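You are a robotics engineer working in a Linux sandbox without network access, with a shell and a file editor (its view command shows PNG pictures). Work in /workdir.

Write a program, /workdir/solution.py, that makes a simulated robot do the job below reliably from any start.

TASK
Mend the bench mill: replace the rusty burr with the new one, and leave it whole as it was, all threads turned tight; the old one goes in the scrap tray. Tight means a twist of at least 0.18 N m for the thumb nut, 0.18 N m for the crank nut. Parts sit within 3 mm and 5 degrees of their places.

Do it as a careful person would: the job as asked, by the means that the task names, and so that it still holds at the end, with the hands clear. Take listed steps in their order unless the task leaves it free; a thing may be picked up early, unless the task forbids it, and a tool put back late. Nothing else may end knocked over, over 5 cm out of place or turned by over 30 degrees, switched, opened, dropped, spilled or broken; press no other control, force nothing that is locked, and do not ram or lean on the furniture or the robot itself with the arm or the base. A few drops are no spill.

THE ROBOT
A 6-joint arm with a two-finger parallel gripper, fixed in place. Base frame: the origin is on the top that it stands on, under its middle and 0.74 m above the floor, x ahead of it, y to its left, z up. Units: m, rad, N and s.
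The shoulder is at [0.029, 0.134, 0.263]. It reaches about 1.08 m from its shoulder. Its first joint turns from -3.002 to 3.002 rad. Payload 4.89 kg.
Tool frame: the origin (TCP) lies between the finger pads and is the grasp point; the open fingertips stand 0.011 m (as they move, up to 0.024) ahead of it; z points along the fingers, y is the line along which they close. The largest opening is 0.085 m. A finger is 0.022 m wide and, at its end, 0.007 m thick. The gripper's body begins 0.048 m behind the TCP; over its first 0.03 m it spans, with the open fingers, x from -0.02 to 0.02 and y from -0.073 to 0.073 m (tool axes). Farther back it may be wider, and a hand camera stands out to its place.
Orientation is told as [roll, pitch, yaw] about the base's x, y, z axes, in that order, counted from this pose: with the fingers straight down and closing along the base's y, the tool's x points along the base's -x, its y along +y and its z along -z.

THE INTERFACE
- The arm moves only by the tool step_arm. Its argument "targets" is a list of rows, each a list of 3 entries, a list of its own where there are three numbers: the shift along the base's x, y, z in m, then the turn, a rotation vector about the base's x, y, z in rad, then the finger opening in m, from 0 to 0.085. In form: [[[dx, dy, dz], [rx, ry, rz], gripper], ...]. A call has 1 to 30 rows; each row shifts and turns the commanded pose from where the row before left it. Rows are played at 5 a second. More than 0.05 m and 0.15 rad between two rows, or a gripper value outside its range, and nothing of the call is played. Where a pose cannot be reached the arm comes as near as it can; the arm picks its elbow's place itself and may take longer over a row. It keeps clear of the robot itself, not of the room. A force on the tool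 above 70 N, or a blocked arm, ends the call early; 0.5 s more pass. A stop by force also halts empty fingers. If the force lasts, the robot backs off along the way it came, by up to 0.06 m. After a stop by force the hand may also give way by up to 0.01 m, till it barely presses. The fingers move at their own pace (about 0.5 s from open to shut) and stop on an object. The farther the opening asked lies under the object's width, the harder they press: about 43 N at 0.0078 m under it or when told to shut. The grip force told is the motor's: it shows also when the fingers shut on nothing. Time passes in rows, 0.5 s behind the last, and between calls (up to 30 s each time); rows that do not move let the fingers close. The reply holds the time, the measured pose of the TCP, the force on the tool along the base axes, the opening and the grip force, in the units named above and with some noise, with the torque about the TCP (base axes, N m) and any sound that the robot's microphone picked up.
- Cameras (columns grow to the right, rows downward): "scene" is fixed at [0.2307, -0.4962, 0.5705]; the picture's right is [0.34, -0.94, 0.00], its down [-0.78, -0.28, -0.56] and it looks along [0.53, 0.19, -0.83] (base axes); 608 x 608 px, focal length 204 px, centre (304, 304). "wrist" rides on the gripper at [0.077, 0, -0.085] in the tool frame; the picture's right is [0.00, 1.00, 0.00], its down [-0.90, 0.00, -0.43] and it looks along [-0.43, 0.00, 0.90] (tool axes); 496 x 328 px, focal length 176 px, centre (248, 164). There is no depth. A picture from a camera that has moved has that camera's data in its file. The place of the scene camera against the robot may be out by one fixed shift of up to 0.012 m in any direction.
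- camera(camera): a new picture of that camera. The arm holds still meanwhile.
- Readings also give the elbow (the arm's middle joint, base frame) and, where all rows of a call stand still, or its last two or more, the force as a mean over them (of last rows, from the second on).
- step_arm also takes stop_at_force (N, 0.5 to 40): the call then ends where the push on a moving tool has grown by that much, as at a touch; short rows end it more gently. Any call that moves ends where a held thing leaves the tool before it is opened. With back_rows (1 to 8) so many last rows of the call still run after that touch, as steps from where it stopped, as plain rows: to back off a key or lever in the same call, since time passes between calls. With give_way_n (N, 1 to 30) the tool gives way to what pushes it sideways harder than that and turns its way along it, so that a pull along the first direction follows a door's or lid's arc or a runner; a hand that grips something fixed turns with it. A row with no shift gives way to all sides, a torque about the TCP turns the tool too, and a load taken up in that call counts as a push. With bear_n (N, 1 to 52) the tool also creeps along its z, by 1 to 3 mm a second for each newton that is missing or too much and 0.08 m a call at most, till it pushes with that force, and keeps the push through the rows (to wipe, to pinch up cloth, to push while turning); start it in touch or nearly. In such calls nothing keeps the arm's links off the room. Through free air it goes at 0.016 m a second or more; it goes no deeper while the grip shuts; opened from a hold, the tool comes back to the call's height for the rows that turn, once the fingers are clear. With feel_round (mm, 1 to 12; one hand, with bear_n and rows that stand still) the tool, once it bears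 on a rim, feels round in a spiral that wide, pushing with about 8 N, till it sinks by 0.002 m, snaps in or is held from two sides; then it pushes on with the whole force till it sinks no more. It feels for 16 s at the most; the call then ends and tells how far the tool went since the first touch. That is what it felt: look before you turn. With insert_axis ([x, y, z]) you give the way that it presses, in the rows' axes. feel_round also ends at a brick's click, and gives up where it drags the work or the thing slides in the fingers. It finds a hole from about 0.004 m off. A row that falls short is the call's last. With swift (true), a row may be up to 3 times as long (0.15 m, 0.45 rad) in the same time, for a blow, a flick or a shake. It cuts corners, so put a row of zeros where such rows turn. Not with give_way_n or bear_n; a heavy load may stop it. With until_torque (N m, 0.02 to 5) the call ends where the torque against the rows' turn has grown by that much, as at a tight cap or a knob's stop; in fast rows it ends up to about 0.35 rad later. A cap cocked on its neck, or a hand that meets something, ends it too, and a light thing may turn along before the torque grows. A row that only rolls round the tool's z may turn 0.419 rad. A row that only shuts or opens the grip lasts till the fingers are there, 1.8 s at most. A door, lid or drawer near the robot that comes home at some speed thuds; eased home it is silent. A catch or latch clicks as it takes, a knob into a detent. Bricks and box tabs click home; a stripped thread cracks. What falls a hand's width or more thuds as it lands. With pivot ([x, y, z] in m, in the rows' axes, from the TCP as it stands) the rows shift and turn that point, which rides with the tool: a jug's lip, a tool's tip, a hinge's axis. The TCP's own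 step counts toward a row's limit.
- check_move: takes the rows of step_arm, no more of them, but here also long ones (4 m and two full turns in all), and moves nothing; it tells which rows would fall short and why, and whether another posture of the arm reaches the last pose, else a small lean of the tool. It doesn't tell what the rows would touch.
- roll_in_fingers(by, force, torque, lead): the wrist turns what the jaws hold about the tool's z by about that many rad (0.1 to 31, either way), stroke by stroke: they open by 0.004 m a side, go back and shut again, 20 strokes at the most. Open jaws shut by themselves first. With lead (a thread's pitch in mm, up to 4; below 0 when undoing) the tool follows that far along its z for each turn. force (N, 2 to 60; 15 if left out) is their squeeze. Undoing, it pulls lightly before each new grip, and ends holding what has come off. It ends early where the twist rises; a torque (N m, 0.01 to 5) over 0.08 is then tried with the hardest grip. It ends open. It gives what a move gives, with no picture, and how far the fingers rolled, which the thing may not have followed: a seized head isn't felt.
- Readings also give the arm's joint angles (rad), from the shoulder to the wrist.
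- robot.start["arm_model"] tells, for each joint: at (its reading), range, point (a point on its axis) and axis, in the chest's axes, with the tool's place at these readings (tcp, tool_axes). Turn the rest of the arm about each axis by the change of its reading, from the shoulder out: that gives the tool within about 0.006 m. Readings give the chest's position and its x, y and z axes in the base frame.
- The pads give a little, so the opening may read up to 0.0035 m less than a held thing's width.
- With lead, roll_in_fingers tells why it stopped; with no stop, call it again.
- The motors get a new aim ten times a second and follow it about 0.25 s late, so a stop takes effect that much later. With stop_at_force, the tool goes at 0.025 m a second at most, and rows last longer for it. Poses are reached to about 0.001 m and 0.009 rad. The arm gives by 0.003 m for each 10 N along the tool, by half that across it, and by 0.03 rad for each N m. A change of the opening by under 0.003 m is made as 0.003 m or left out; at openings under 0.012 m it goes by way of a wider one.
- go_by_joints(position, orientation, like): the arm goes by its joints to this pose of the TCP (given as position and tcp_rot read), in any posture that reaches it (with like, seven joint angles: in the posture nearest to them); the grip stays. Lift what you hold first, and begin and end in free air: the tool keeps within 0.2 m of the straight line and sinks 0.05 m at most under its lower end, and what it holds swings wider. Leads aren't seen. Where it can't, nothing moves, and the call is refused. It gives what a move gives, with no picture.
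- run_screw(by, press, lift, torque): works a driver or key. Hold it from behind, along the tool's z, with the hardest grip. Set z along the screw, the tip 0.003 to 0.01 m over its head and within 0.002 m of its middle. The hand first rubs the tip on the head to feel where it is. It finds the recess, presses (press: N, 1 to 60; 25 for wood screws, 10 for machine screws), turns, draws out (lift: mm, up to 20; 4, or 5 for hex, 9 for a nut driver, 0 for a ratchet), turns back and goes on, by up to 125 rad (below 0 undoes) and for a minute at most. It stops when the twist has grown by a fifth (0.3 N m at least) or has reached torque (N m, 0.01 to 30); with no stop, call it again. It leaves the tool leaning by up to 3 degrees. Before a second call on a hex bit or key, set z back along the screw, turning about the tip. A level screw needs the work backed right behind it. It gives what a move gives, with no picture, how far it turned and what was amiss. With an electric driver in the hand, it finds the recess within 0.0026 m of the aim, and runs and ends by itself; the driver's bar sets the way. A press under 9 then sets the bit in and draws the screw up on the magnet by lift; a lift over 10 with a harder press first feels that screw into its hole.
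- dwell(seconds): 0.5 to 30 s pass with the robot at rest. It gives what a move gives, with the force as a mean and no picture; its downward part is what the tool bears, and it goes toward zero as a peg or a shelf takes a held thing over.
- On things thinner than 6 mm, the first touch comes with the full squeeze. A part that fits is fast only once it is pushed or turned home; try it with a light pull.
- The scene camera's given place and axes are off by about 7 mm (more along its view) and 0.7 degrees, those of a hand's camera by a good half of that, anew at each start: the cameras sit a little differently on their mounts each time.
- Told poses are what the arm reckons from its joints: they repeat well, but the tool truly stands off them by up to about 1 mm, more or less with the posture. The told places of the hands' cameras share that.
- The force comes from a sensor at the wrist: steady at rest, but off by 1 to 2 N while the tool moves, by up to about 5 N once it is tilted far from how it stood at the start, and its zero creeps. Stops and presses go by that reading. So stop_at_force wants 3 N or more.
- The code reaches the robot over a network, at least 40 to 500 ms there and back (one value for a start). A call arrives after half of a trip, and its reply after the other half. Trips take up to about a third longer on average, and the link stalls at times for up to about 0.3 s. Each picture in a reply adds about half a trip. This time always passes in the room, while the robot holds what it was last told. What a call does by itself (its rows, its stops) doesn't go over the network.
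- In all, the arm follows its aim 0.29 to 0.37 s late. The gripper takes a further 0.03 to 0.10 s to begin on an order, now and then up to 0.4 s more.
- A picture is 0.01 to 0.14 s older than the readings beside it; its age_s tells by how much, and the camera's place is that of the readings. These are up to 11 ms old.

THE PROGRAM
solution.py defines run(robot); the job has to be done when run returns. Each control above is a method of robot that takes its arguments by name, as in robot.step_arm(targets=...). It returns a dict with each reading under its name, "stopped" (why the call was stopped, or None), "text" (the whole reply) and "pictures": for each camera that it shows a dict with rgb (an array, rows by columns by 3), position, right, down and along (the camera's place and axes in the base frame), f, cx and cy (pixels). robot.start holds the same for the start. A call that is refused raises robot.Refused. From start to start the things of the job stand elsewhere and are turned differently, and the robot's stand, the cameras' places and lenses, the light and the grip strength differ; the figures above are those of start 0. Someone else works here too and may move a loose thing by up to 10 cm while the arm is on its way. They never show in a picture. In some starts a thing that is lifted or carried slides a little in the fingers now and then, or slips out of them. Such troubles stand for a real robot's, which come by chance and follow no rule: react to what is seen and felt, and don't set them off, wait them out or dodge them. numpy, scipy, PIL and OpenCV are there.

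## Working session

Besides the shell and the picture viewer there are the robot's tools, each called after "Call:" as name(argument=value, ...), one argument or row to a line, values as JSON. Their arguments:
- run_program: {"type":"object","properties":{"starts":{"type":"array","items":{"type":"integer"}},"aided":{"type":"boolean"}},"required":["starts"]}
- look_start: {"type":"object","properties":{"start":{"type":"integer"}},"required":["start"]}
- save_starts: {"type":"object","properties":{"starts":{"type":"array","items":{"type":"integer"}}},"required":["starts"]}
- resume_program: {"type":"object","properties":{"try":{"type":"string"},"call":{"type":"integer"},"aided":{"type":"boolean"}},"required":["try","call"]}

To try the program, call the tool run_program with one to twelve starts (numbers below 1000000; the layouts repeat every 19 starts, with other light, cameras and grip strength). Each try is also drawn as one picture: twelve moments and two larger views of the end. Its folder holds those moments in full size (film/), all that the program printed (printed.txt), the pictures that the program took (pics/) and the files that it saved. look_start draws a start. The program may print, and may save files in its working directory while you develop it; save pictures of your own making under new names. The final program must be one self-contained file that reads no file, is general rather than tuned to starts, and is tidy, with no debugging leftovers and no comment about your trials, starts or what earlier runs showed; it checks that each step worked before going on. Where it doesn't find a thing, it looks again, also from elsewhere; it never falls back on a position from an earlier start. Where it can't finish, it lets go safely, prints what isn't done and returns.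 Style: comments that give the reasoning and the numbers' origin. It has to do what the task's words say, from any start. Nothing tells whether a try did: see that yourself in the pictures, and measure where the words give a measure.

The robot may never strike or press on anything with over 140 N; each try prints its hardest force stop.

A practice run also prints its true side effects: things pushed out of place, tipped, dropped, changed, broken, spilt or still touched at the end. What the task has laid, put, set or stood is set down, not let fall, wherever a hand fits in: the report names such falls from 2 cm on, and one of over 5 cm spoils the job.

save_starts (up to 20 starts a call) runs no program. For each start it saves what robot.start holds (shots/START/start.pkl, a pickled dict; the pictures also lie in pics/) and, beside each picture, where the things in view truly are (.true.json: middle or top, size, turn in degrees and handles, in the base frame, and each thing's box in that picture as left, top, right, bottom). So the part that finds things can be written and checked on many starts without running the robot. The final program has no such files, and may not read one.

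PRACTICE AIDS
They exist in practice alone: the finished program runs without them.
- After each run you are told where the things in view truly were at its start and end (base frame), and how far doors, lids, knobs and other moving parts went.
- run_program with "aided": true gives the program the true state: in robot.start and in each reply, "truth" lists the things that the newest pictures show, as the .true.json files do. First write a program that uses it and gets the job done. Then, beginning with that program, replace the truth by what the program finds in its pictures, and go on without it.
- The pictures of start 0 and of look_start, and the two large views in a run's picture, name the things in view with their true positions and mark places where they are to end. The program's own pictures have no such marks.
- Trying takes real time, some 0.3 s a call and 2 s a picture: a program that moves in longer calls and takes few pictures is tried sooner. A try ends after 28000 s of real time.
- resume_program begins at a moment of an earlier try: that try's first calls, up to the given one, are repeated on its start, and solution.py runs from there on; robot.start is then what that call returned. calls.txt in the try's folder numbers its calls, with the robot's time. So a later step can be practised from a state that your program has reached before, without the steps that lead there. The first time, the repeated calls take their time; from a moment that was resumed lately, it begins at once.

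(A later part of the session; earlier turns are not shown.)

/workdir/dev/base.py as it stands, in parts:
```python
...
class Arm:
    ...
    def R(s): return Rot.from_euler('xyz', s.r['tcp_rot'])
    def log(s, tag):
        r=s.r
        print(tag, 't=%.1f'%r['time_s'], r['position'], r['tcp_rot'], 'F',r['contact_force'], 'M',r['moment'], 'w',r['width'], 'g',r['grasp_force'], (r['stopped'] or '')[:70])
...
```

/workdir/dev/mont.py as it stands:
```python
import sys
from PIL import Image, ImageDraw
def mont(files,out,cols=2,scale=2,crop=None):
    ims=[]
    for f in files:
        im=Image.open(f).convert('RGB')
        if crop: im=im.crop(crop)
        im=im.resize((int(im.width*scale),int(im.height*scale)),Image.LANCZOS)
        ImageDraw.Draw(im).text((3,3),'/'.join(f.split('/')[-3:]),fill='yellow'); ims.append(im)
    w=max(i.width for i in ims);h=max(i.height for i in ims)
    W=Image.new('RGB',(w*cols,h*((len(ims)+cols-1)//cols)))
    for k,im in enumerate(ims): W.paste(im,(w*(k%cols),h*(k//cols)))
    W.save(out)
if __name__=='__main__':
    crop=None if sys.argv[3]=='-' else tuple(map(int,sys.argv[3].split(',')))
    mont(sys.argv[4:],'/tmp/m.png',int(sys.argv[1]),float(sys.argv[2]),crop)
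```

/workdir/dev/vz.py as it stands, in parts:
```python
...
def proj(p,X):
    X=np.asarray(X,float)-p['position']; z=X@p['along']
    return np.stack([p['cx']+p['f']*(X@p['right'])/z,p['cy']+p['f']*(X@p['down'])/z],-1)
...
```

Call:
run_program(
  starts=[19,20,21,22,23,24,25,26,27,28],
  aided=true,
)

```text
start 19: the program ran to its end; ended at 25 s after 22 calls; force stops 0; side effects: none; picture: runs/015_start19/film.png
truly, at the start (base frame, m): bench mill middle [0.435, -0.452, 0.089], turned -5.0 degrees; grinding cone middle [0.435, -0.452, 0.086], turned -5.0 degrees; burr middle [0.264, -0.538, 0.011], turned 171.0 degrees; copper hopper middle [0.435, -0.452, 0.123], turned -5.0 degrees; mill crank middle [0.438, -0.41, 0.173], turned 85.0 degrees; thumb nut middle [0.363, -0.446, 0.112], turned -5.0 degrees; thumb nut middle [0.507, -0.458, 0.112], turned -5.0 degrees; crank nut middle [0.435, -0.452, 0.174], turned -5.0 degrees; rusty burr middle [0.435, -0.452, 0.087], turned -5.0 degrees; burr scrap top [0.652, -0.38, 0.004], turned 0.0 degrees; leaflet middle [0.461, -0.056, 0.133], turned -5.0 degrees
truly, at the end (base frame, m): bench mill middle [0.435, -0.452, 0.089], turned -5.0 degrees; grinding cone middle [0.435, -0.452, 0.086], turned -5.0 degrees; burr middle [0.264, -0.538, 0.011], turned 171.0 degrees; copper hopper middle [0.435, -0.452, 0.123], turned -5.0 degrees; mill crank middle [0.438, -0.41, 0.173], turned 85.0 degrees; thumb nut middle [0.363, -0.446, 0.112], turned -5.0 degrees; thumb nut middle [0.507, -0.458, 0.112], turned -5.0 degrees; crank nut middle [0.435, -0.452, 0.174], turned -5.0 degrees; rusty burr middle [0.435, -0.452, 0.087], turned -5.0 degrees; burr scrap top [0.652, -0.38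, 0.004], turned 0.0 degrees; white grounds cup middle [0.537, -0.595, 0.019], turned -14.0 degrees; scrap tray middle [0.652, -0.38, 0.013], turned 0.0 degrees; leaflet middle [0.461, -0.056, 0.133], turned -5.0 degrees
c t=16.1 [0.4344, -0.4517, 0.2603] [0.0, 0.004, 3.056] F [-0.8, 0.1, 0.0] M [-0.01, -0.11, 0.0] w 0.0853 g 0.0 
c t=19.0 [0.4345, -0.4517, 0.2602] [0.002, 0.005, -1.66] F [-0.6, 0.2, 0.3] M [0.0, -0.08, 0.01] w 0.0853 g 0.1 
c t=21.9 [0.4345, -0.4518, 0.26] [0.004, 0.003, -0.094] F [0.0, 0.0, 0.2] M [0.0, 0.0, 0.0] w 0.0853 g 0.0 
c t=24.8 [0.4346, -0.4518, 0.2599] [0.002, -0.003, 1.482] F [-0.4, -0.1, 0.3] M [0.01, -0.06, -0.01] w 0.0853 g 0.1

start 20: the program ran to its end; ended at 22 s after 22 calls; force stops 0; side effects: none; picture: runs/015_start20/film.png
truly, at the start (base frame, m): bench mill middle [0.501, -0.326, 0.089], turned -10.0 degrees; grinding cone middle [0.501, -0.326, 0.086], turned -10.0 degrees; burr middle [0.271, -0.344, 0.011], turned 89.0 degrees; copper hopper middle [0.501, -0.326, 0.123], turned -10.0 degrees; mill crank middle [0.508, -0.284, 0.173], turned 80.0 degrees; thumb nut middle [0.43, -0.314, 0.112], turned -10.0 degrees; thumb nut middle [0.572, -0.338, 0.112], turned -10.0 degrees; crank nut middle [0.501, -0.326, 0.174], turned -10.0 degrees; rusty burr middle [0.501, -0.326, 0.087], turned -10.0 degrees; burr scrap top [0.702, -0.33, 0.004], turned 0.0 degrees; leaflet middle [0.64, -0.006, 0.133], turned -2.0 degrees
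truly, at the end (base frame, m): bench mill middle [0.501, -0.326, 0.089], turned -10.0 degrees; grinding cone middle [0.501, -0.326, 0.086], turned -10.0 degrees; burr middle [0.271, -0.344, 0.011], turned 89.0 degrees; copper hopper middle [0.501, -0.326, 0.123], turned -10.0 degrees; mill crank middle [0.508, -0.284, 0.173], turned 80.0 degrees; thumb nut middle [0.43, -0.314, 0.112], turned -10.0 degrees; thumb nut middle [0.572, -0.338, 0.112], turned -10.0 degrees; crank nut middle [0.501, -0.326, 0.174], turned -10.0 degrees; rusty burr middle [0.501, -0.326, 0.087], turned -10.0 degrees; burr scrap top [0.702, -0.33, 0.004], turned 0.0 degrees; scrap tray middle [0.702, -0.33, 0.013], turned 0.0 degrees; white grounds cup middle [0.587, -0.545, 0.019], turned -14.0 degrees; leaflet middle [0.64, -0.006, 0.133], turned -2.0 degrees
c t=15.2 [0.5006, -0.3259, 0.26] [0.004, 0.002, 2.965] F [0.4, -0.4, 1.1] M [0.08, 0.05, 0.01] w 0.0851 g 0.2 
c t=17.5 [0.5006, -0.3258, 0.2599] [0.004, 0.003, -1.749] F [-0.1, -0.6, 0.9] M [0.1, -0.02, 0.01] w 0.0851 g 0.0 
c t=19.9 [0.5006, -0.3255, 0.2597] [0.0, 0.002, -0.168] F [0.2, 0.4, 1.2] M [-0.06, 0.03, 0.0] w 0.0851 g 0.1 
c t=22.3 [0.5006, -0.3255, 0.2596] [0.003, 0.0, 1.393] F [0.0, 0.4, 0.4] M [-0.04, 0.0, 0.01] w 0.0851 g 0.1

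start 21: the program ran to its end; ended at 21 s after 22 calls; force stops 0; side effects: none; picture: runs/015_start21/film.png
truly, at the start (base frame, m): bench mill middle [0.419, -0.402, 0.089], turned -3.0 degrees; grinding cone middle [0.419, -0.402, 0.086], turned -3.0 degrees; burr middle [0.261, -0.229, 0.011], turned -52.0 degrees; copper hopper middle [0.419, -0.402, 0.123], turned -3.0 degrees; mill crank middle [0.422, -0.359, 0.173], turned 87.0 degrees; thumb nut middle [0.348, -0.398, 0.112], turned -3.0 degrees; thumb nut middle [0.491, -0.406, 0.112], turned -3.0 degrees; crank nut middle [0.419, -0.402, 0.174], turned -3.0 degrees; rusty burr middle [0.419, -0.402, 0.087], turned -3.0 degrees; burr scrap top [0.631, -0.239, 0.004], turned 76.0 degrees
truly, at the end (base frame, m): bench mill middle [0.419, -0.402, 0.089], turned -3.0 degrees; grinding cone middle [0.419, -0.402, 0.086], turned -3.0 degrees; burr middle [0.261, -0.229, 0.011], turned -52.0 degrees; copper hopper middle [0.419, -0.402, 0.123], turned -3.0 degrees; mill crank middle [0.422, -0.359, 0.173], turned 87.0 degrees; thumb nut middle [0.348, -0.398, 0.112], turned -3.0 degrees; thumb nut middle [0.491, -0.406, 0.112], turned -3.0 degrees; crank nut middle [0.419, -0.402, 0.174], turned -3.0 degrees; rusty burr middle [0.419, -0.402, 0.087], turned -3.0 degrees; burr scrap top [0.631, -0.239, 0.004], turned 76.0 degrees; white grounds cup middle [0.587, -0.495, 0.019], turned -14.0 degrees; scrap tray middle [0.631, -0.239, 0.013], turned 76.0 degrees
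c t=14.0 [0.4193, -0.4022, 0.2604] [-0.002, 0.0, 3.086] F [-0.1, 0.4, 0.6] M [-0.06, -0.02, 0.0] w 0.0852 g 0.1 
c t=16.3 [0.4193, -0.4021, 0.2603] [0.0, 0.0, -1.625] F [-0.2, 0.4, 1.0] M [-0.05, -0.02, -0.01] w 0.0852 g 0.1 
c t=18.7 [0.4194, -0.402, 0.2602] [0.002, -0.002, -0.054] F [0.9, 0.1, 0.2] M [0.01, 0.13, 0.0] w 0.0852 g 0.0 
c t=21.2 [0.4195, -0.402, 0.26] [0.002, -0.004, 1.524] F [0.5, -0.2, 0.5] M [0.04, 0.09, 0.01] w 0.0852 g 0.1

start 22: the program ran to its end; ended at 30 s after 22 calls; force stops 0; side effects: none; picture: runs/015_start22/film.png
truly, at the start (base frame, m): bench mill middle [0.543, -0.387, 0.089], turned -12.0 degrees; grinding cone middle [0.543, -0.387, 0.086], turned -12.0 degrees; burr middle [0.568, -0.227, 0.011], turned 78.0 degrees; copper hopper middle [0.543, -0.387, 0.123], turned -12.0 degrees; mill crank middle [0.552, -0.345, 0.173], turned 78.0 degrees; thumb nut middle [0.473, -0.372, 0.112], turned -12.0 degrees; thumb nut middle [0.614, -0.402, 0.112], turned -12.0 degrees; crank nut middle [0.543, -0.387, 0.174], turned -12.0 degrees; rusty burr middle [0.543, -0.387, 0.087], turned -12.0 degrees; burr scrap top [0.752, -0.33, 0.004], turned 0.0 degrees; leaflet middle [0.637, -0.046, 0.133], turned 11.0 degrees
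truly, at the end (base frame, m): bench mill middle [0.543, -0.387, 0.089], turned -12.0 degrees; grinding cone middle [0.543, -0.387, 0.086], turned -12.0 degrees; burr middle [0.568, -0.227, 0.011], turned 78.0 degrees; copper hopper middle [0.543, -0.387, 0.123], turned -12.0 degrees; mill crank middle [0.552, -0.345, 0.173], turned 78.0 degrees; thumb nut middle [0.473, -0.372, 0.112], turned -12.0 degrees; thumb nut middle [0.614, -0.402, 0.112], turned -12.0 degrees; crank nut middle [0.543, -0.387, 0.174], turned -12.0 degrees; rusty burr middle [0.543, -0.387, 0.087], turned -12.0 degrees; burr scrap top [0.752, -0.33, 0.004], turned 0.0 degrees; white grounds cup middle [0.637, -0.545, 0.019], turned -14.0 degrees; scrap tray middle [0.752, -0.33, 0.013], turned 0.0 degrees; leaflet middle [0.637, -0.046, 0.133], turned 11.0 degrees
c t=19.0 [0.5428, -0.387, 0.2602] [0.001, -0.005, 2.934] F [0.5, -0.2, 0.5] M [0.02, 0.08, 0.03] w 0.0851 g 0.1 
c t=22.5 [0.5429, -0.3871, 0.26] [0.0, -0.002, -1.784] F [0.4, 0.1, 0.5] M [-0.03, 0.07, 0.02] w 0.0851 g 0.1 
c t=26.0 [0.543, -0.3871, 0.2598] [0.0, -0.005, -0.206] F [-0.2, -0.1, -0.1] M [0.02, -0.01, 0.01] w 0.0851 g 0.1 
c t=29.5 [0.543, -0.3873, 0.2597] [0.0, -0.002, 1.361] F [-0.3, -0.2, 0.9] M [0.03, -0.03, 0.01] w 0.0851 g 0.1

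start 23: the program ran to its end; ended at 24 s after 22 calls; force stops 0; side effects: none; picture: runs/015_start23/film.png
truly, at the start (base frame, m): bench mill middle [0.468, -0.367, 0.089], turned 29.0 degrees; grinding cone middle [0.468, -0.367, 0.086], turned 29.0 degrees; burr middle [0.159, -0.434, 0.011], turned -31.0 degrees; copper hopper middle [0.468, -0.367, 0.123], turned 29.0 degrees; mill crank middle [0.447, -0.33, 0.173], turned 119.0 degrees; thumb nut middle [0.405, -0.402, 0.112], turned 29.0 degrees; thumb nut middle [0.531, -0.332, 0.112], turned 29.0 degrees; crank nut middle [0.468, -0.367, 0.174], turned 29.0 degrees; rusty burr middle [0.468, -0.367, 0.087], turned 29.0 degrees; burr scrap top [0.702, -0.38, 0.004], turned 0.0 degrees; leaflet middle [0.726, -0.108, 0.133], turned -7.0 degrees; scrap tray middle [0.702, -0.38, 0.013], turned 0.0 degrees
truly, at the end (base frame, m): bench mill middle [0.468, -0.367, 0.089], turned 29.0 degrees; grinding cone middle [0.468, -0.367, 0.086], turned 29.0 degrees; burr middle [0.159, -0.434, 0.011], turned -31.0 degrees; copper hopper middle [0.468, -0.367, 0.123], turned 29.0 degrees; mill crank middle [0.447, -0.33, 0.173], turned 119.0 degrees; thumb nut middle [0.405, -0.402, 0.112], turned 29.0 degrees; thumb nut middle [0.531, -0.332, 0.112], turned 29.0 degrees; crank nut middle [0.468, -0.367, 0.174], turned 29.0 degrees; rusty burr middle [0.468, -0.367, 0.087], turned 29.0 degrees; burr scrap top [0.702, -0.38, 0.004], turned 0.0 degrees; scrap tray middle [0.702, -0.38, 0.013], turned 0.0 degrees; white grounds cup middle [0.587, -0.595, 0.019], turned -14.0 degrees; leaflet middle [0.726, -0.108, 0.133], turned -7.0 degrees
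c t=15.6 [0.4678, -0.3677, 0.2601] [0.0, 0.003, -2.635] F [0.5, -0.1, 0.3] M [0.0, 0.07, 0.01] w 0.0852 g 0.1 
c t=18.4 [0.4678, -0.3677, 0.2601] [0.002, 0.003, -1.068] F [-0.1, 0.5, -0.2] M [-0.09, -0.01, 0.0] w 0.0852 g 0.0 
c t=21.2 [0.4678, -0.3677, 0.26] [0.003, 0.003, 0.508] F [0.4, 0.1, 0.3] M [-0.03, 0.05, 0.0] w 0.0852 g 0.0 
c t=23.8 [0.4678, -0.3676, 0.2598] [0.005, 0.002, 1.478] F [0.6, 0.5, 0.2] M [-0.08, 0.09, 0.0] w 0.0852 g 0.1

start 24: the program ran to its end; ended at 24 s after 22 calls; force stops 0; side effects: none; picture: runs/015_start24/film.png
truly, at the start (base frame, m): bench mill middle [0.481, -0.373, 0.089], turned 24.0 degrees; grinding cone middle [0.481, -0.373, 0.086], turned 24.0 degrees; burr middle [0.175, -0.312, 0.011], turned -39.0 degrees; copper hopper middle [0.481, -0.373, 0.123], turned 24.0 degrees; mill crank middle [0.464, -0.334, 0.173], turned 114.0 degrees; thumb nut middle [0.415, -0.402, 0.112], turned 24.0 degrees; thumb nut middle [0.547, -0.344, 0.112], turned 24.0 degrees; crank nut middle [0.481, -0.373, 0.174], turned 24.0 degrees; rusty burr middle [0.481, -0.373, 0.087], turned 24.0 degrees; burr scrap top [0.702, -0.38, 0.004], turned 0.0 degrees; leaflet middle [0.645, -0.078, 0.133], turned 17.0 degrees
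truly, at the end (base frame, m): bench mill middle [0.481, -0.373, 0.089], turned 24.0 degrees; grinding cone middle [0.481, -0.373, 0.086], turned 24.0 degrees; burr middle [0.175, -0.312, 0.011], turned -39.0 degrees; copper hopper middle [0.481, -0.373, 0.123], turned 24.0 degrees; mill crank middle [0.464, -0.334, 0.173], turned 114.0 degrees; thumb nut middle [0.415, -0.402, 0.112], turned 24.0 degrees; thumb nut middle [0.547, -0.344, 0.112], turned 24.0 degrees; crank nut middle [0.481, -0.373, 0.174], turned 24.0 degrees; rusty burr middle [0.481, -0.373, 0.087], turned 24.0 degrees; burr scrap top [0.702, -0.38, 0.004], turned 0.0 degrees; scrap tray middle [0.702, -0.38, 0.013], turned 0.0 degrees; white grounds cup middle [0.587, -0.595, 0.019], turned -14.0 degrees; leaflet middle [0.645, -0.078, 0.133], turned 17.0 degrees
c t=15.6 [0.4812, -0.3725, 0.2606] [0.003, 0.0, -2.721] F [0.1, 0.1, 0.5] M [0.0, 0.01, 0.02] w 0.0851 g 0.1 
c t=18.5 [0.4812, -0.373, 0.2605] [0.003, -0.002, -1.155] F [0.3, -0.1, 0.1] M [0.02, 0.04, 0.03] w 0.0851 g 0.1 
c t=21.3 [0.4814, -0.3731, 0.2605] [0.002, -0.003, 0.419] F [0.9, -0.4, -0.1] M [0.06, 0.12, 0.02] w 0.0851 g 0.0 
c t=23.9 [0.4814, -0.3732, 0.2605] [0.002, -0.002, 1.387] F [0.3, -0.3, 0.0] M [0.06, 0.06, 0.01] w 0.0851 g 0.0

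start 25: the program ran to its end; ended at 28 s after 22 calls; force stops 0; side effects: none; picture: runs/015_start25/film.png
truly, at the start (base frame, m): bench mill middle [0.498, -0.336, 0.089], turned -24.0 degrees; grinding cone middle [0.498, -0.336, 0.086], turned -24.0 degrees; burr middle [0.371, -0.507, 0.011], turned -25.0 degrees; copper hopper middle [0.498, -0.336, 0.123], turned -24.0 degrees; mill crank middle [0.515, -0.297, 0.172], turned 66.0 degrees; thumb nut middle [0.432, -0.307, 0.112], turned -24.0 degrees; thumb nut middle [0.564, -0.365, 0.112], turned -24.0 degrees; crank nut middle [0.498, -0.336, 0.174], turned -24.0 degrees; rusty burr middle [0.498, -0.336, 0.087], turned -24.0 degrees; burr scrap top [0.752, -0.33, 0.004], turned 0.0 degrees
truly, at the end (base frame, m): bench mill middle [0.498, -0.336, 0.089], turned -24.0 degrees; grinding cone middle [0.498, -0.336, 0.086], turned -24.0 degrees; burr middle [0.371, -0.507, 0.011], turned -25.0 degrees; copper hopper middle [0.498, -0.336, 0.123], turned -24.0 degrees; mill crank middle [0.515, -0.297, 0.172], turned 66.0 degrees; thumb nut middle [0.432, -0.307, 0.112], turned -24.0 degrees; thumb nut middle [0.564, -0.365, 0.112], turned -24.0 degrees; crank nut middle [0.498, -0.336, 0.174], turned -24.0 degrees; rusty burr middle [0.498, -0.336, 0.087], turned -24.0 degrees; burr scrap top [0.752, -0.33, 0.004], turned 0.0 degrees; white grounds cup middle [0.637, -0.545, 0.019], turned -14.0 degrees; scrap tray middle [0.752, -0.33, 0.013], turned 0.0 degrees; leaflet middle [0.726, -0.003, 0.133], turned -2.0 degrees
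c t=18.3 [0.4979, -0.3358, 0.2595] [0.0, 0.0, 2.726] F [-0.1, 0.0, 0.3] M [0.0, 0.0, 0.0] w 0.0851 g 0.2 
c t=21.4 [0.498, -0.3357, 0.2595] [0.0, 0.0, -1.997] F [-0.7, -0.2, 0.2] M [-0.01, -0.09, 0.0] w 0.0851 g 0.0 
c t=24.6 [0.498, -0.3356, 0.2594] [0.002, 0.0, -0.416] F [-0.4, 0.0, 0.6] M [0.0, -0.06, 0.01] w 0.0851 g 0.1 
c t=27.8 [0.4981, -0.3357, 0.2594] [0.002, -0.002, 1.15] F [-0.3, -0.3, 0.8] M [0.04, -0.03, -0.02] w 0.0851 g 0.1

start 26: the program ran to its end; ended at 31 s after 22 calls; force stops 0; side effects: none; picture: runs/015_start26/film.png
truly, at the start (base frame, m): bench mill middle [0.436, -0.41, 0.089], turned 5.0 degrees; grinding cone middle [0.436, -0.41, 0.086], turned 5.0 degrees; burr middle [0.178, -0.312, 0.011], turned -38.0 degrees; copper hopper middle [0.436, -0.41, 0.123], turned 5.0 degrees; mill crank middle [0.432, -0.368, 0.173], turned 95.0 degrees; thumb nut middle [0.365, -0.417, 0.112], turned 5.0 degrees; thumb nut middle [0.508, -0.404, 0.112], turned 5.0 degrees; crank nut middle [0.436, -0.41, 0.174], turned 5.0 degrees; rusty burr middle [0.436, -0.41, 0.087], turned 5.0 degrees; burr scrap top [0.652, -0.38, 0.004], turned 0.0 degrees
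truly, at the end (base frame, m): bench mill middle [0.436, -0.41, 0.089], turned 5.0 degrees; grinding cone middle [0.436, -0.41, 0.086], turned 5.0 degrees; burr middle [0.178, -0.312, 0.011], turned -38.0 degrees; copper hopper middle [0.436, -0.41, 0.123], turned 5.0 degrees; mill crank middle [0.432, -0.368, 0.173], turned 95.0 degrees; thumb nut middle [0.365, -0.417, 0.112], turned 5.0 degrees; thumb nut middle [0.508, -0.404, 0.112], turned 5.0 degrees; crank nut middle [0.436, -0.41, 0.174], turned 5.0 degrees; rusty burr middle [0.436, -0.41, 0.087], turned 5.0 degrees; burr scrap top [0.652, -0.38, 0.004], turned 0.0 degrees; white grounds cup middle [0.537, -0.595, 0.019], turned -14.0 degrees; scrap tray middle [0.652, -0.38, 0.013], turned 0.0 degrees; leaflet middle [0.43, -0.104, 0.133], turned 14.0 degrees
c t=19.2 [0.4358, -0.4101, 0.2603] [-0.002, -0.001, -3.058] F [-0.3, 0.2, -0.1] M [-0.02, -0.05, 0.01] w 0.0852 g 0.2 
c t=23.0 [0.4359, -0.41, 0.2602] [0.0, -0.002, -1.489] F [0.1, -0.1, 0.4] M [0.03, 0.01, 0.0] w 0.0852 g 0.1 
c t=26.7 [0.4359, -0.41, 0.2601] [0.002, -0.004, 0.093] F [-0.1, 0.0, 0.3] M [0.0, 0.0, 0.01] w 0.0852 g 0.1 
c t=30.4 [0.436, -0.4101, 0.2599] [0.002, -0.003, 1.651] F [-0.1, 0.3, -0.2] M [-0.03, -0.03, 0.01] w 0.0852 g 0.1

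start 27: the program ran to its end; ended at 22 s after 22 calls; force stops 0; side effects: none; picture: runs/015_start27/film.png
truly, at the start (base frame, m): bench mill middle [0.426, -0.368, 0.089], turned 45.0 degrees; grinding cone middle [0.426, -0.367, 0.086], turned 45.0 degrees; burr middle [0.228, -0.217, 0.011], turned 166.0 degrees; copper hopper middle [0.426, -0.367, 0.123], turned 45.0 degrees; mill crank middle [0.396, -0.338, 0.172], turned 135.0 degrees; thumb nut middle [0.375, -0.419, 0.112], turned 45.0 degrees; thumb nut middle [0.477, -0.316, 0.112], turned 45.0 degrees; crank nut middle [0.426, -0.368, 0.174], turned 45.0 degrees; burr scrap top [0.652, -0.33, 0.004], turned 0.0 degrees; leaflet middle [0.444, 0.002, 0.133], turned 3.0 degrees
truly, at the end (base frame, m): bench mill middle [0.426, -0.368, 0.089], turned 45.0 degrees; grinding cone middle [0.426, -0.367, 0.086], turned 45.0 degrees; burr middle [0.228, -0.217, 0.011], turned 166.0 degrees; copper hopper middle [0.426, -0.367, 0.123], turned 45.0 degrees; mill crank middle [0.396, -0.338, 0.172], turned 135.0 degrees; thumb nut middle [0.375, -0.419, 0.112], turned 45.0 degrees; thumb nut middle [0.477, -0.316, 0.112], turned 45.0 degrees; crank nut middle [0.426, -0.368, 0.174], turned 45.0 degrees; rusty burr middle [0.426, -0.367, 0.087], turned 45.0 degrees; burr scrap top [0.652, -0.33, 0.004], turned 0.0 degrees; white grounds cup middle [0.537, -0.545, 0.019], turned -14.0 degrees; scrap tray middle [0.652, -0.33, 0.013], turned 0.0 degrees; leaflet middle [0.462, -0.011, 0.133], turned 5.0 degrees
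c t=15.2 [0.426, -0.3677, 0.2603] [-0.003, -0.002, -2.353] F [0.2, 0.1, 0.2] M [-0.02, 0.03, 0.01] w 0.0853 g 0.0 
c t=17.5 [0.426, -0.3677, 0.2601] [-0.002, -0.002, -0.783] F [0.0, 0.0, 0.1] M [0.0, 0.01, 0.0] w 0.0853 g 0.2 
c t=19.9 [0.4259, -0.3678, 0.2598] [-0.002, -0.002, 0.784] F [-0.7, 0.0, 0.1] M [-0.02, -0.09, 0.01] w 0.0853 g 0.0 
c t=22.1 [0.426, -0.3679, 0.2598] [0.0, -0.002, 1.752] F [0.0, -0.1, 0.4] M [0.01, 0.0, 0.01] w 0.0853 g 0.0

start 28: the program ran to its end; ended at 26 s after 22 calls; force stops 0; side effects: none; picture: runs/015_start28/film.png
truly, at the start (base frame, m): bench mill middle [0.352, -0.348, 0.089], turned -15.0 degrees; grinding cone middle [0.352, -0.348, 0.086], turned -15.0 degrees; burr middle [0.523, -0.284, 0.011], turned 46.0 degrees; copper hopper middle [0.352, -0.348, 0.123], turned -15.0 degrees; mill crank middle [0.363, -0.307, 0.172], turned 75.0 degrees; thumb nut middle [0.283, -0.329, 0.112], turned -15.0 degrees; thumb nut middle [0.421, -0.367, 0.112], turned -15.0 degrees; crank nut middle [0.352, -0.348, 0.174], turned -15.0 degrees; rusty burr middle [0.352, -0.348, 0.087], turned -15.0 degrees; burr scrap top [0.652, -0.33, 0.004], turned 0.0 degrees; white grounds cup middle [0.537, -0.545, 0.019], turned -14.0 degrees
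truly, at the end (base frame, m): bench mill middle [0.352, -0.348, 0.089], turned -15.0 degrees; grinding cone middle [0.352, -0.348, 0.086], turned -15.0 degrees; burr middle [0.523, -0.284, 0.011], turned 46.0 degrees; copper hopper middle [0.352, -0.348, 0.123], turned -15.0 degrees; mill crank middle [0.363, -0.307, 0.172], turned 75.0 degrees; thumb nut middle [0.283, -0.329, 0.112], turned -15.0 degrees; thumb nut middle [0.421, -0.367, 0.112], turned -15.0 degrees; crank nut middle [0.352, -0.348, 0.174], turned -15.0 degrees; rusty burr middle [0.352, -0.348, 0.087], turned -15.0 degrees; burr scrap top [0.652, -0.33, 0.004], turned 0.0 degrees; white grounds cup middle [0.537, -0.545, 0.019], turned -14.0 degrees; scrap tray middle [0.652, -0.33, 0.013], turned 0.0 degrees
c t=17.4 [0.3522, -0.3477, 0.2601] [0.004, 0.0, 2.876] F [0.5, -0.1, 0.9] M [0.01, 0.06, 0.01] w 0.0852 g 0.1 
c t=20.1 [0.3522, -0.3476, 0.26] [0.005, 0.002, -1.829] F [-0.3, -0.1, 1.1] M [0.0, -0.04, 0.01] w 0.0852 g 0.0 
c t=22.8 [0.3522, -0.3476, 0.2599] [0.002, -0.002, -0.26] F [-0.2, 0.3, 0.6] M [-0.04, -0.01, 0.0] w 0.0852 g 0.0 
c t=25.5 [0.3523, -0.3478, 0.2599] [0.002, -0.003, 1.304] F [0.1, 0.6, 0.7] M [-0.08, 0.01, 0.0] w 0.0852 g 0.0
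```

```bash
cd /workdir; ls runs/015_start19/pics | grep png | tr '\n' ' '; python3 dev/mont.py 4 1 - $(for s in 19 22 24 27 28; do ls runs/015_start$s/pics/*wrist.png | sed -n '2p;3p;4p;6p'; done)
```

```text
000_scene.png 000_wrist.png 005_wrist.png 008_wrist.png 012_wrist.png 015_wrist.png 019_wrist.png 022_wrist.png 026_wrist.png 
```

View /tmp/m.png

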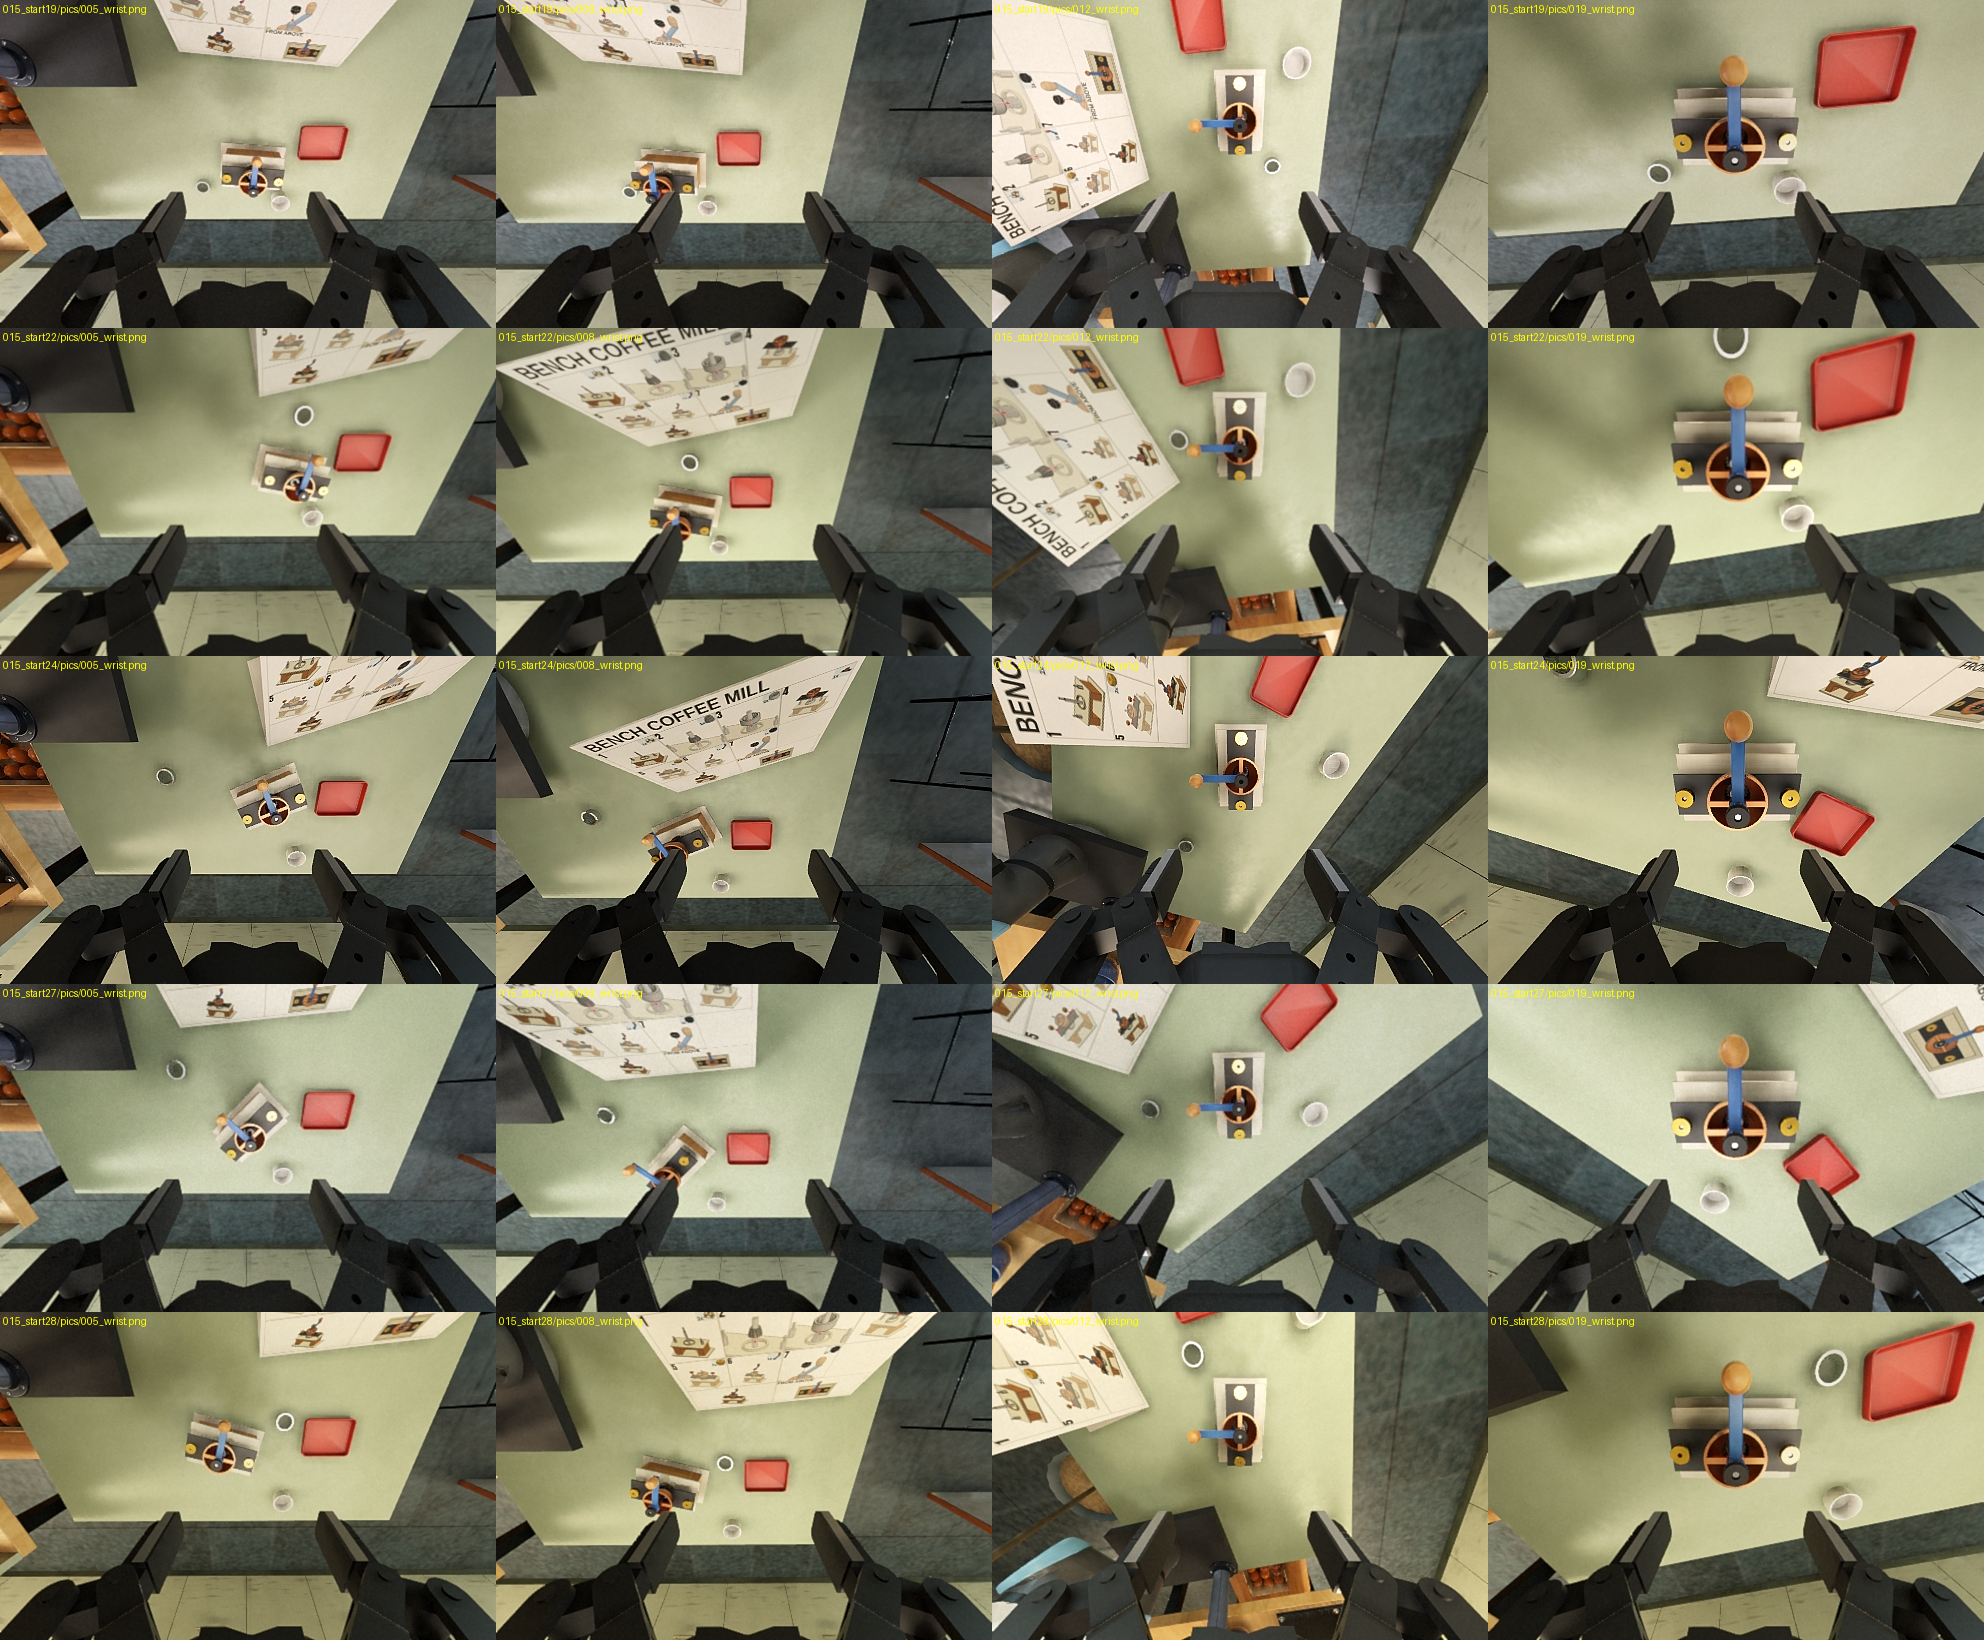

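```bash
cd /workdir; cat > dev/data.py <<'E'
import pickle,glob,numpy as np
def load(run,names=('v1','v2','v3','c0','c1','c2','c3')):
    return {n:pickle.load(open(f'{run}/{n}.pkl','rb')) for n in names}
def th(d,name):
    for r in d.values():
        t=r['truth']; t=t['things'] if isinstance(t,dict) else t
        o=[o for o in t if o['name']==name]
        if o: return o
RUNS=sorted(glob.glob('/workdir/runs/015_*')+glob.glob('/workdir/runs/016_*'))
E
cat > /tmp/a.py <<'E'
import sys; sys.path.insert(0,'dev')
from data import *; from vz import *
np.set_printoptions(precision=2,suppress=True,linewidth=220)
acc={}
for run in RUNS:
    d=load(run); m=th(d,'bench mill')[0]; c=np.array(m['centre'][:2]); y=np.radians(m['yaw']); R=np.array([[np.cos(y),-np.sin(y)],[np.sin(y),np.cos(y)]])
    tray=th(d,'burr scrap')[0]['top']
    for n in d:
        p=d[n]['pictures']['wrist']; p={k:(np.array(v) if k!='rgb' else v) for k,v in p.items()}
        im=cv2.GaussianBlur(p['rgb'].astype(np.float32),(0,0),0.7)+4
        g=(im[...,1]>0.93*im[...,0])&(im[...,1]>1.08*im[...,2])&(im[...,1]>80)
        ref=np.median(im[g],0)
        L=np.log(im/ref); F=np.dstack([L[...,1]-L[...,0],L[...,1]-L[...,2],L.mean(2)])
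        if n=='v1': print(run[-7:],ref)
        def S(name,pts,local=True):
            P=np.array(pts,float)
            if local: P[:,:2]=P[:,:2]@R.T+c
            uv=np.round(proj(p,P)-0.5).astype(int); ok=(uv[:,0]>0)&(uv[:,0]<496)&(uv[:,1]>0)&(uv[:,1]<185)
            acc.setdefault(name,[]).extend(F[uv[ok,1],uv[ok,0]])
        if n in('v1','v3','c0','c2'):
            S('crank',[[0,v,0.165] for v in (0.03,0.04,0.05,0.06)])
            S('knob',[[0,0.085,0.19]])
            S('rim',[[0.0365*np.cos(a),0.0365*np.sin(a),0.148] for a in (-0.5,-1,-2,-2.5,0.5,2.5)])
            S('nut',[[s*0.072+0.008*np.cos(a),0.008*np.sin(a),0.12] for s in(-1,1) for a in (0,1.6,3.1,4.7)])
            S('plate',[[s*0.075,t*0.023,0.104] for s in(-1,1) for t in(-1,1)])
            S('cnut',[[0.009*np.cos(a),0.009*np.sin(a),0.182] for a in (0,1.6,3.1,4.7)])
            S('tray',[np.array(tray)+[a,b,0] for a in(-.02,.02) for b in (-.02,.02)],False)
            if n=='c0': S('deck',[[s*0.07,t*0.047,0.076] for s in(-1,1) for t in(-1,1)])
        if n=='v1':
            S('table',[[a,b,0] for a in np.arange(-0.05,0.12,0.02) for b in np.arange(-0.65,-0.4,0.02)]+[[a,b,0] for a in np.arange(0.83,0.9,0.02) for b in np.arange(-0.65,-0.3,0.02)],False)
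for k,v in acc.items():
    v=np.array(v); print(k,len(v)); print('   gr',np.percentile(v[:,0],[1,10,50,90,99]),'gb',np.percentile(v[:,1],[1,10,50,90,99]),'L',np.percentile(v[:,2],[1,10,50,90,99]))
E
python3 /tmp/a.py
```

```text
start19 [182.88 182.3  148.32]
start20 [140.34 145.26 110.49]
start21 [205.85 209.27 176.53]
start22 [166.75 167.54 130.81]
start23 [151.75 158.17 119.13]
start24 [163.12 162.62 128.48]
start25 [158.76 164.42 132.64]
start26 [182.81 186.11 144.88]
start27 [181.93 187.61 155.02]
start28 [157.44 156.29 112.38]
crank 160
   gr [0.06 0.14 0.37 0.52 0.56] gb [-0.64 -0.6  -0.52 -0.38 -0.27] L [-0.7  -0.61 -0.41  0.1   0.16]
knob 40
   gr [-0.43 -0.38 -0.27 -0.2  -0.1 ] gb [0.07 0.16 0.34 0.46 0.51] L [-0.45 -0.36 -0.13  0.1   0.17]
rim 236
   gr [-1.02 -0.69 -0.18 -0.05 -0.01] gb [-0.15 -0.1   0.03  0.46  1.01] L [-2.14 -1.41 -0.24  0.25  0.36]
nut 259
   gr [-0.29 -0.2  -0.06 -0.    0.02] gb [-0.23 -0.13  0.06  0.7   0.9 ] L [-1.06 -0.35  0.2   0.43  0.5 ]
plate 144
   gr [-0.14 -0.1  -0.07 -0.04 -0.02] gb [-0.2  -0.17 -0.12 -0.03  0.16] L [-1.39 -0.95 -0.48 -0.19  0.29]
cnut 156
   gr [-0.66 -0.33 -0.08 -0.04 -0.02] gb [-0.39 -0.19 -0.12  0.09  0.28] L [-1.59 -1.33 -0.98 -0.37  0.17]
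tray 81
   gr [-1.   -0.87 -0.68 -0.58 -0.52] gb [-0.15 -0.11 -0.07 -0.01  0.04] L [-0.58 -0.43 -0.18 -0.06  0.05]
table 1110
   gr [-0.05 -0.01  0.    0.02  0.03] gb [-0.08 -0.05 -0.02  0.05  0.07] L [-0.26 -0.13  0.11  0.24  0.29]
deck 40
   gr [-0.1  -0.08 -0.05 -0.02  0.02] gb [-0.2  -0.16 -0.12 -0.03  0.02] L [-0.33 -0.08  0.2   0.33  0.39]
```

```bash
cd /workdir; cat > /tmp/a.py <<'E'
import sys; sys.path.insert(0,'dev')
from data import *; from vz import *
from scipy import ndimage as ndi
def classify(rgb):
    im=cv2.GaussianBlur(rgb.astype(np.float32),(0,0),0.7)+4
    L=np.log(im); green=L[...,1]-0.65*L[...,0]-0.35*L[...,2]; yellow=L[...,1]-L[...,2]
    g=(im[...,1]>0.93*im[...,0])&(im[...,1]>1.08*im[...,2])&(im[...,1]>80)
    ref=np.median(im[g],0); R=np.log(ref)
    green0=R[1]-0.65*R[0]-0.35*R[2]
    return green-green0, yellow-(R[1]-R[2]), L.mean(2)-R.mean(), green0
out=[]
for run in [RUNS[i] for i in (0,2,5,8,9)]:
    d=load(run); row=[]
    for n in ('v1','v3','c1'):
        rgb=d[n]['pictures']['wrist']['rgb']; g,y,l,g0=classify(rgb); print(round(g0,3),end=' ')
        v=cv2.applyColorMap(np.clip(128+g*1280,0,255).astype(np.uint8),cv2.COLORMAP_JET)
        row.append(v[:260])
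    row.append(rgb[:260,:,::-1]); out.append(np.hstack(row))
cv2.imwrite('/tmp/m.png',np.vstack(out))
E
python3 /tmp/a.py
```

```text
0.07 0.054 0.065 0.07 0.072 0.066 0.081 0.071 0.086 0.087 0.078 0.083 0.111 0.099 0.102 
```

View /tmp/m.png

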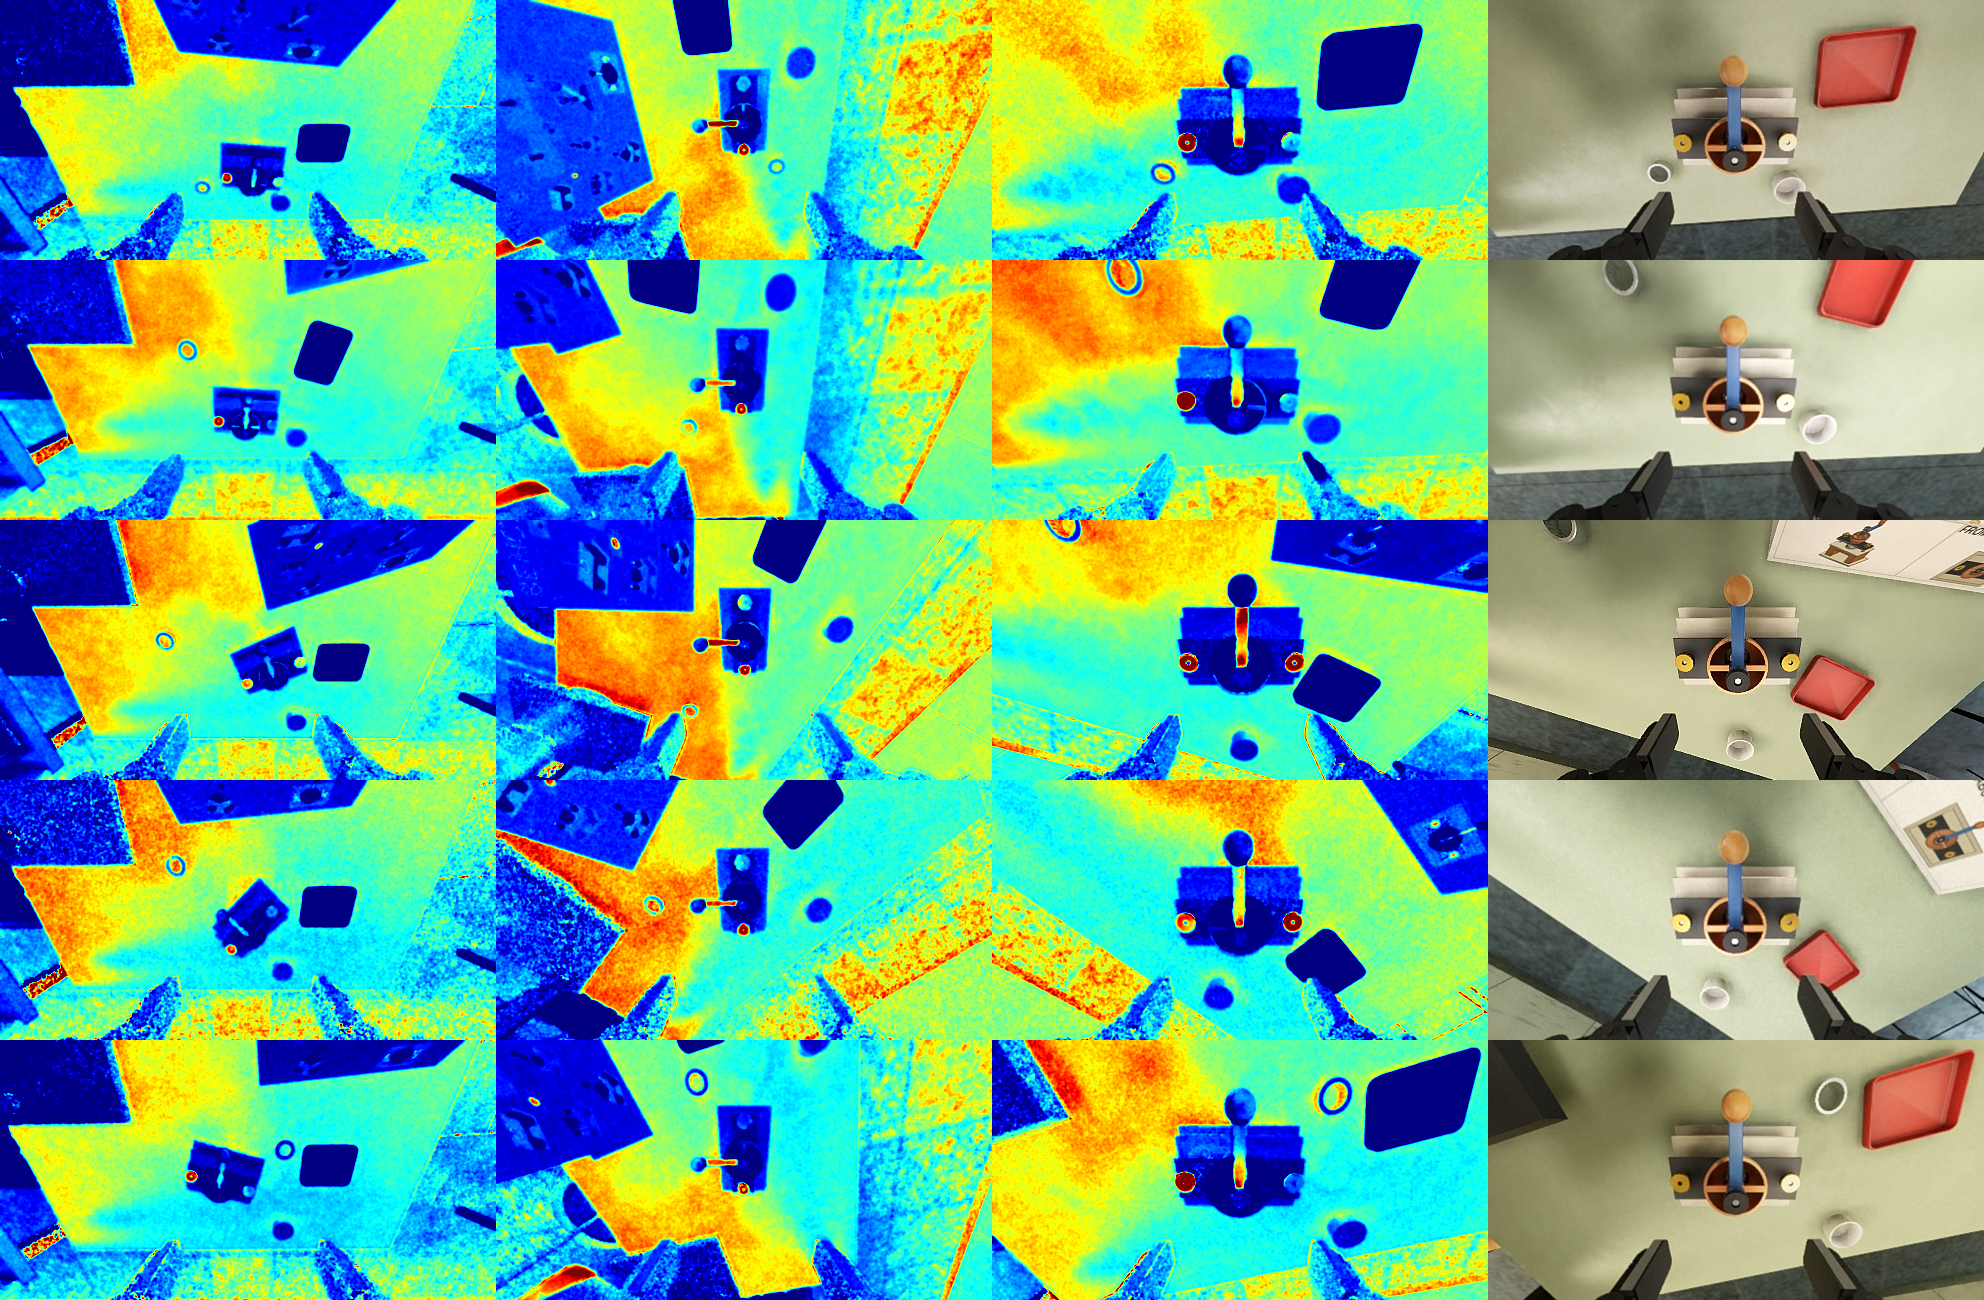

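```bash
cd /workdir; python3 dev/mont.py 2 5 160,40,340,200 runs/015_start24/pics/0{15,19}_wrist.png; cp /tmp/m.png /tmp/m1.png; ls runs/011_start0/pics | grep png | tr '\n' ' '; python3 dev/mont.py 3 2.4 120,20,380,290 $(ls runs/011_start0/pics/*wrist.png | tail -11 | sed -n '1p;3p;6p;7p;9p;10p')
```

```text
335_wrist.png 337_wrist.png 339_wrist.png 344_wrist.png 351_wrist.png 355_wrist.png 359_wrist.png 361_wrist.png 364_wrist.png 367_wrist.png 390_wrist.png 
```

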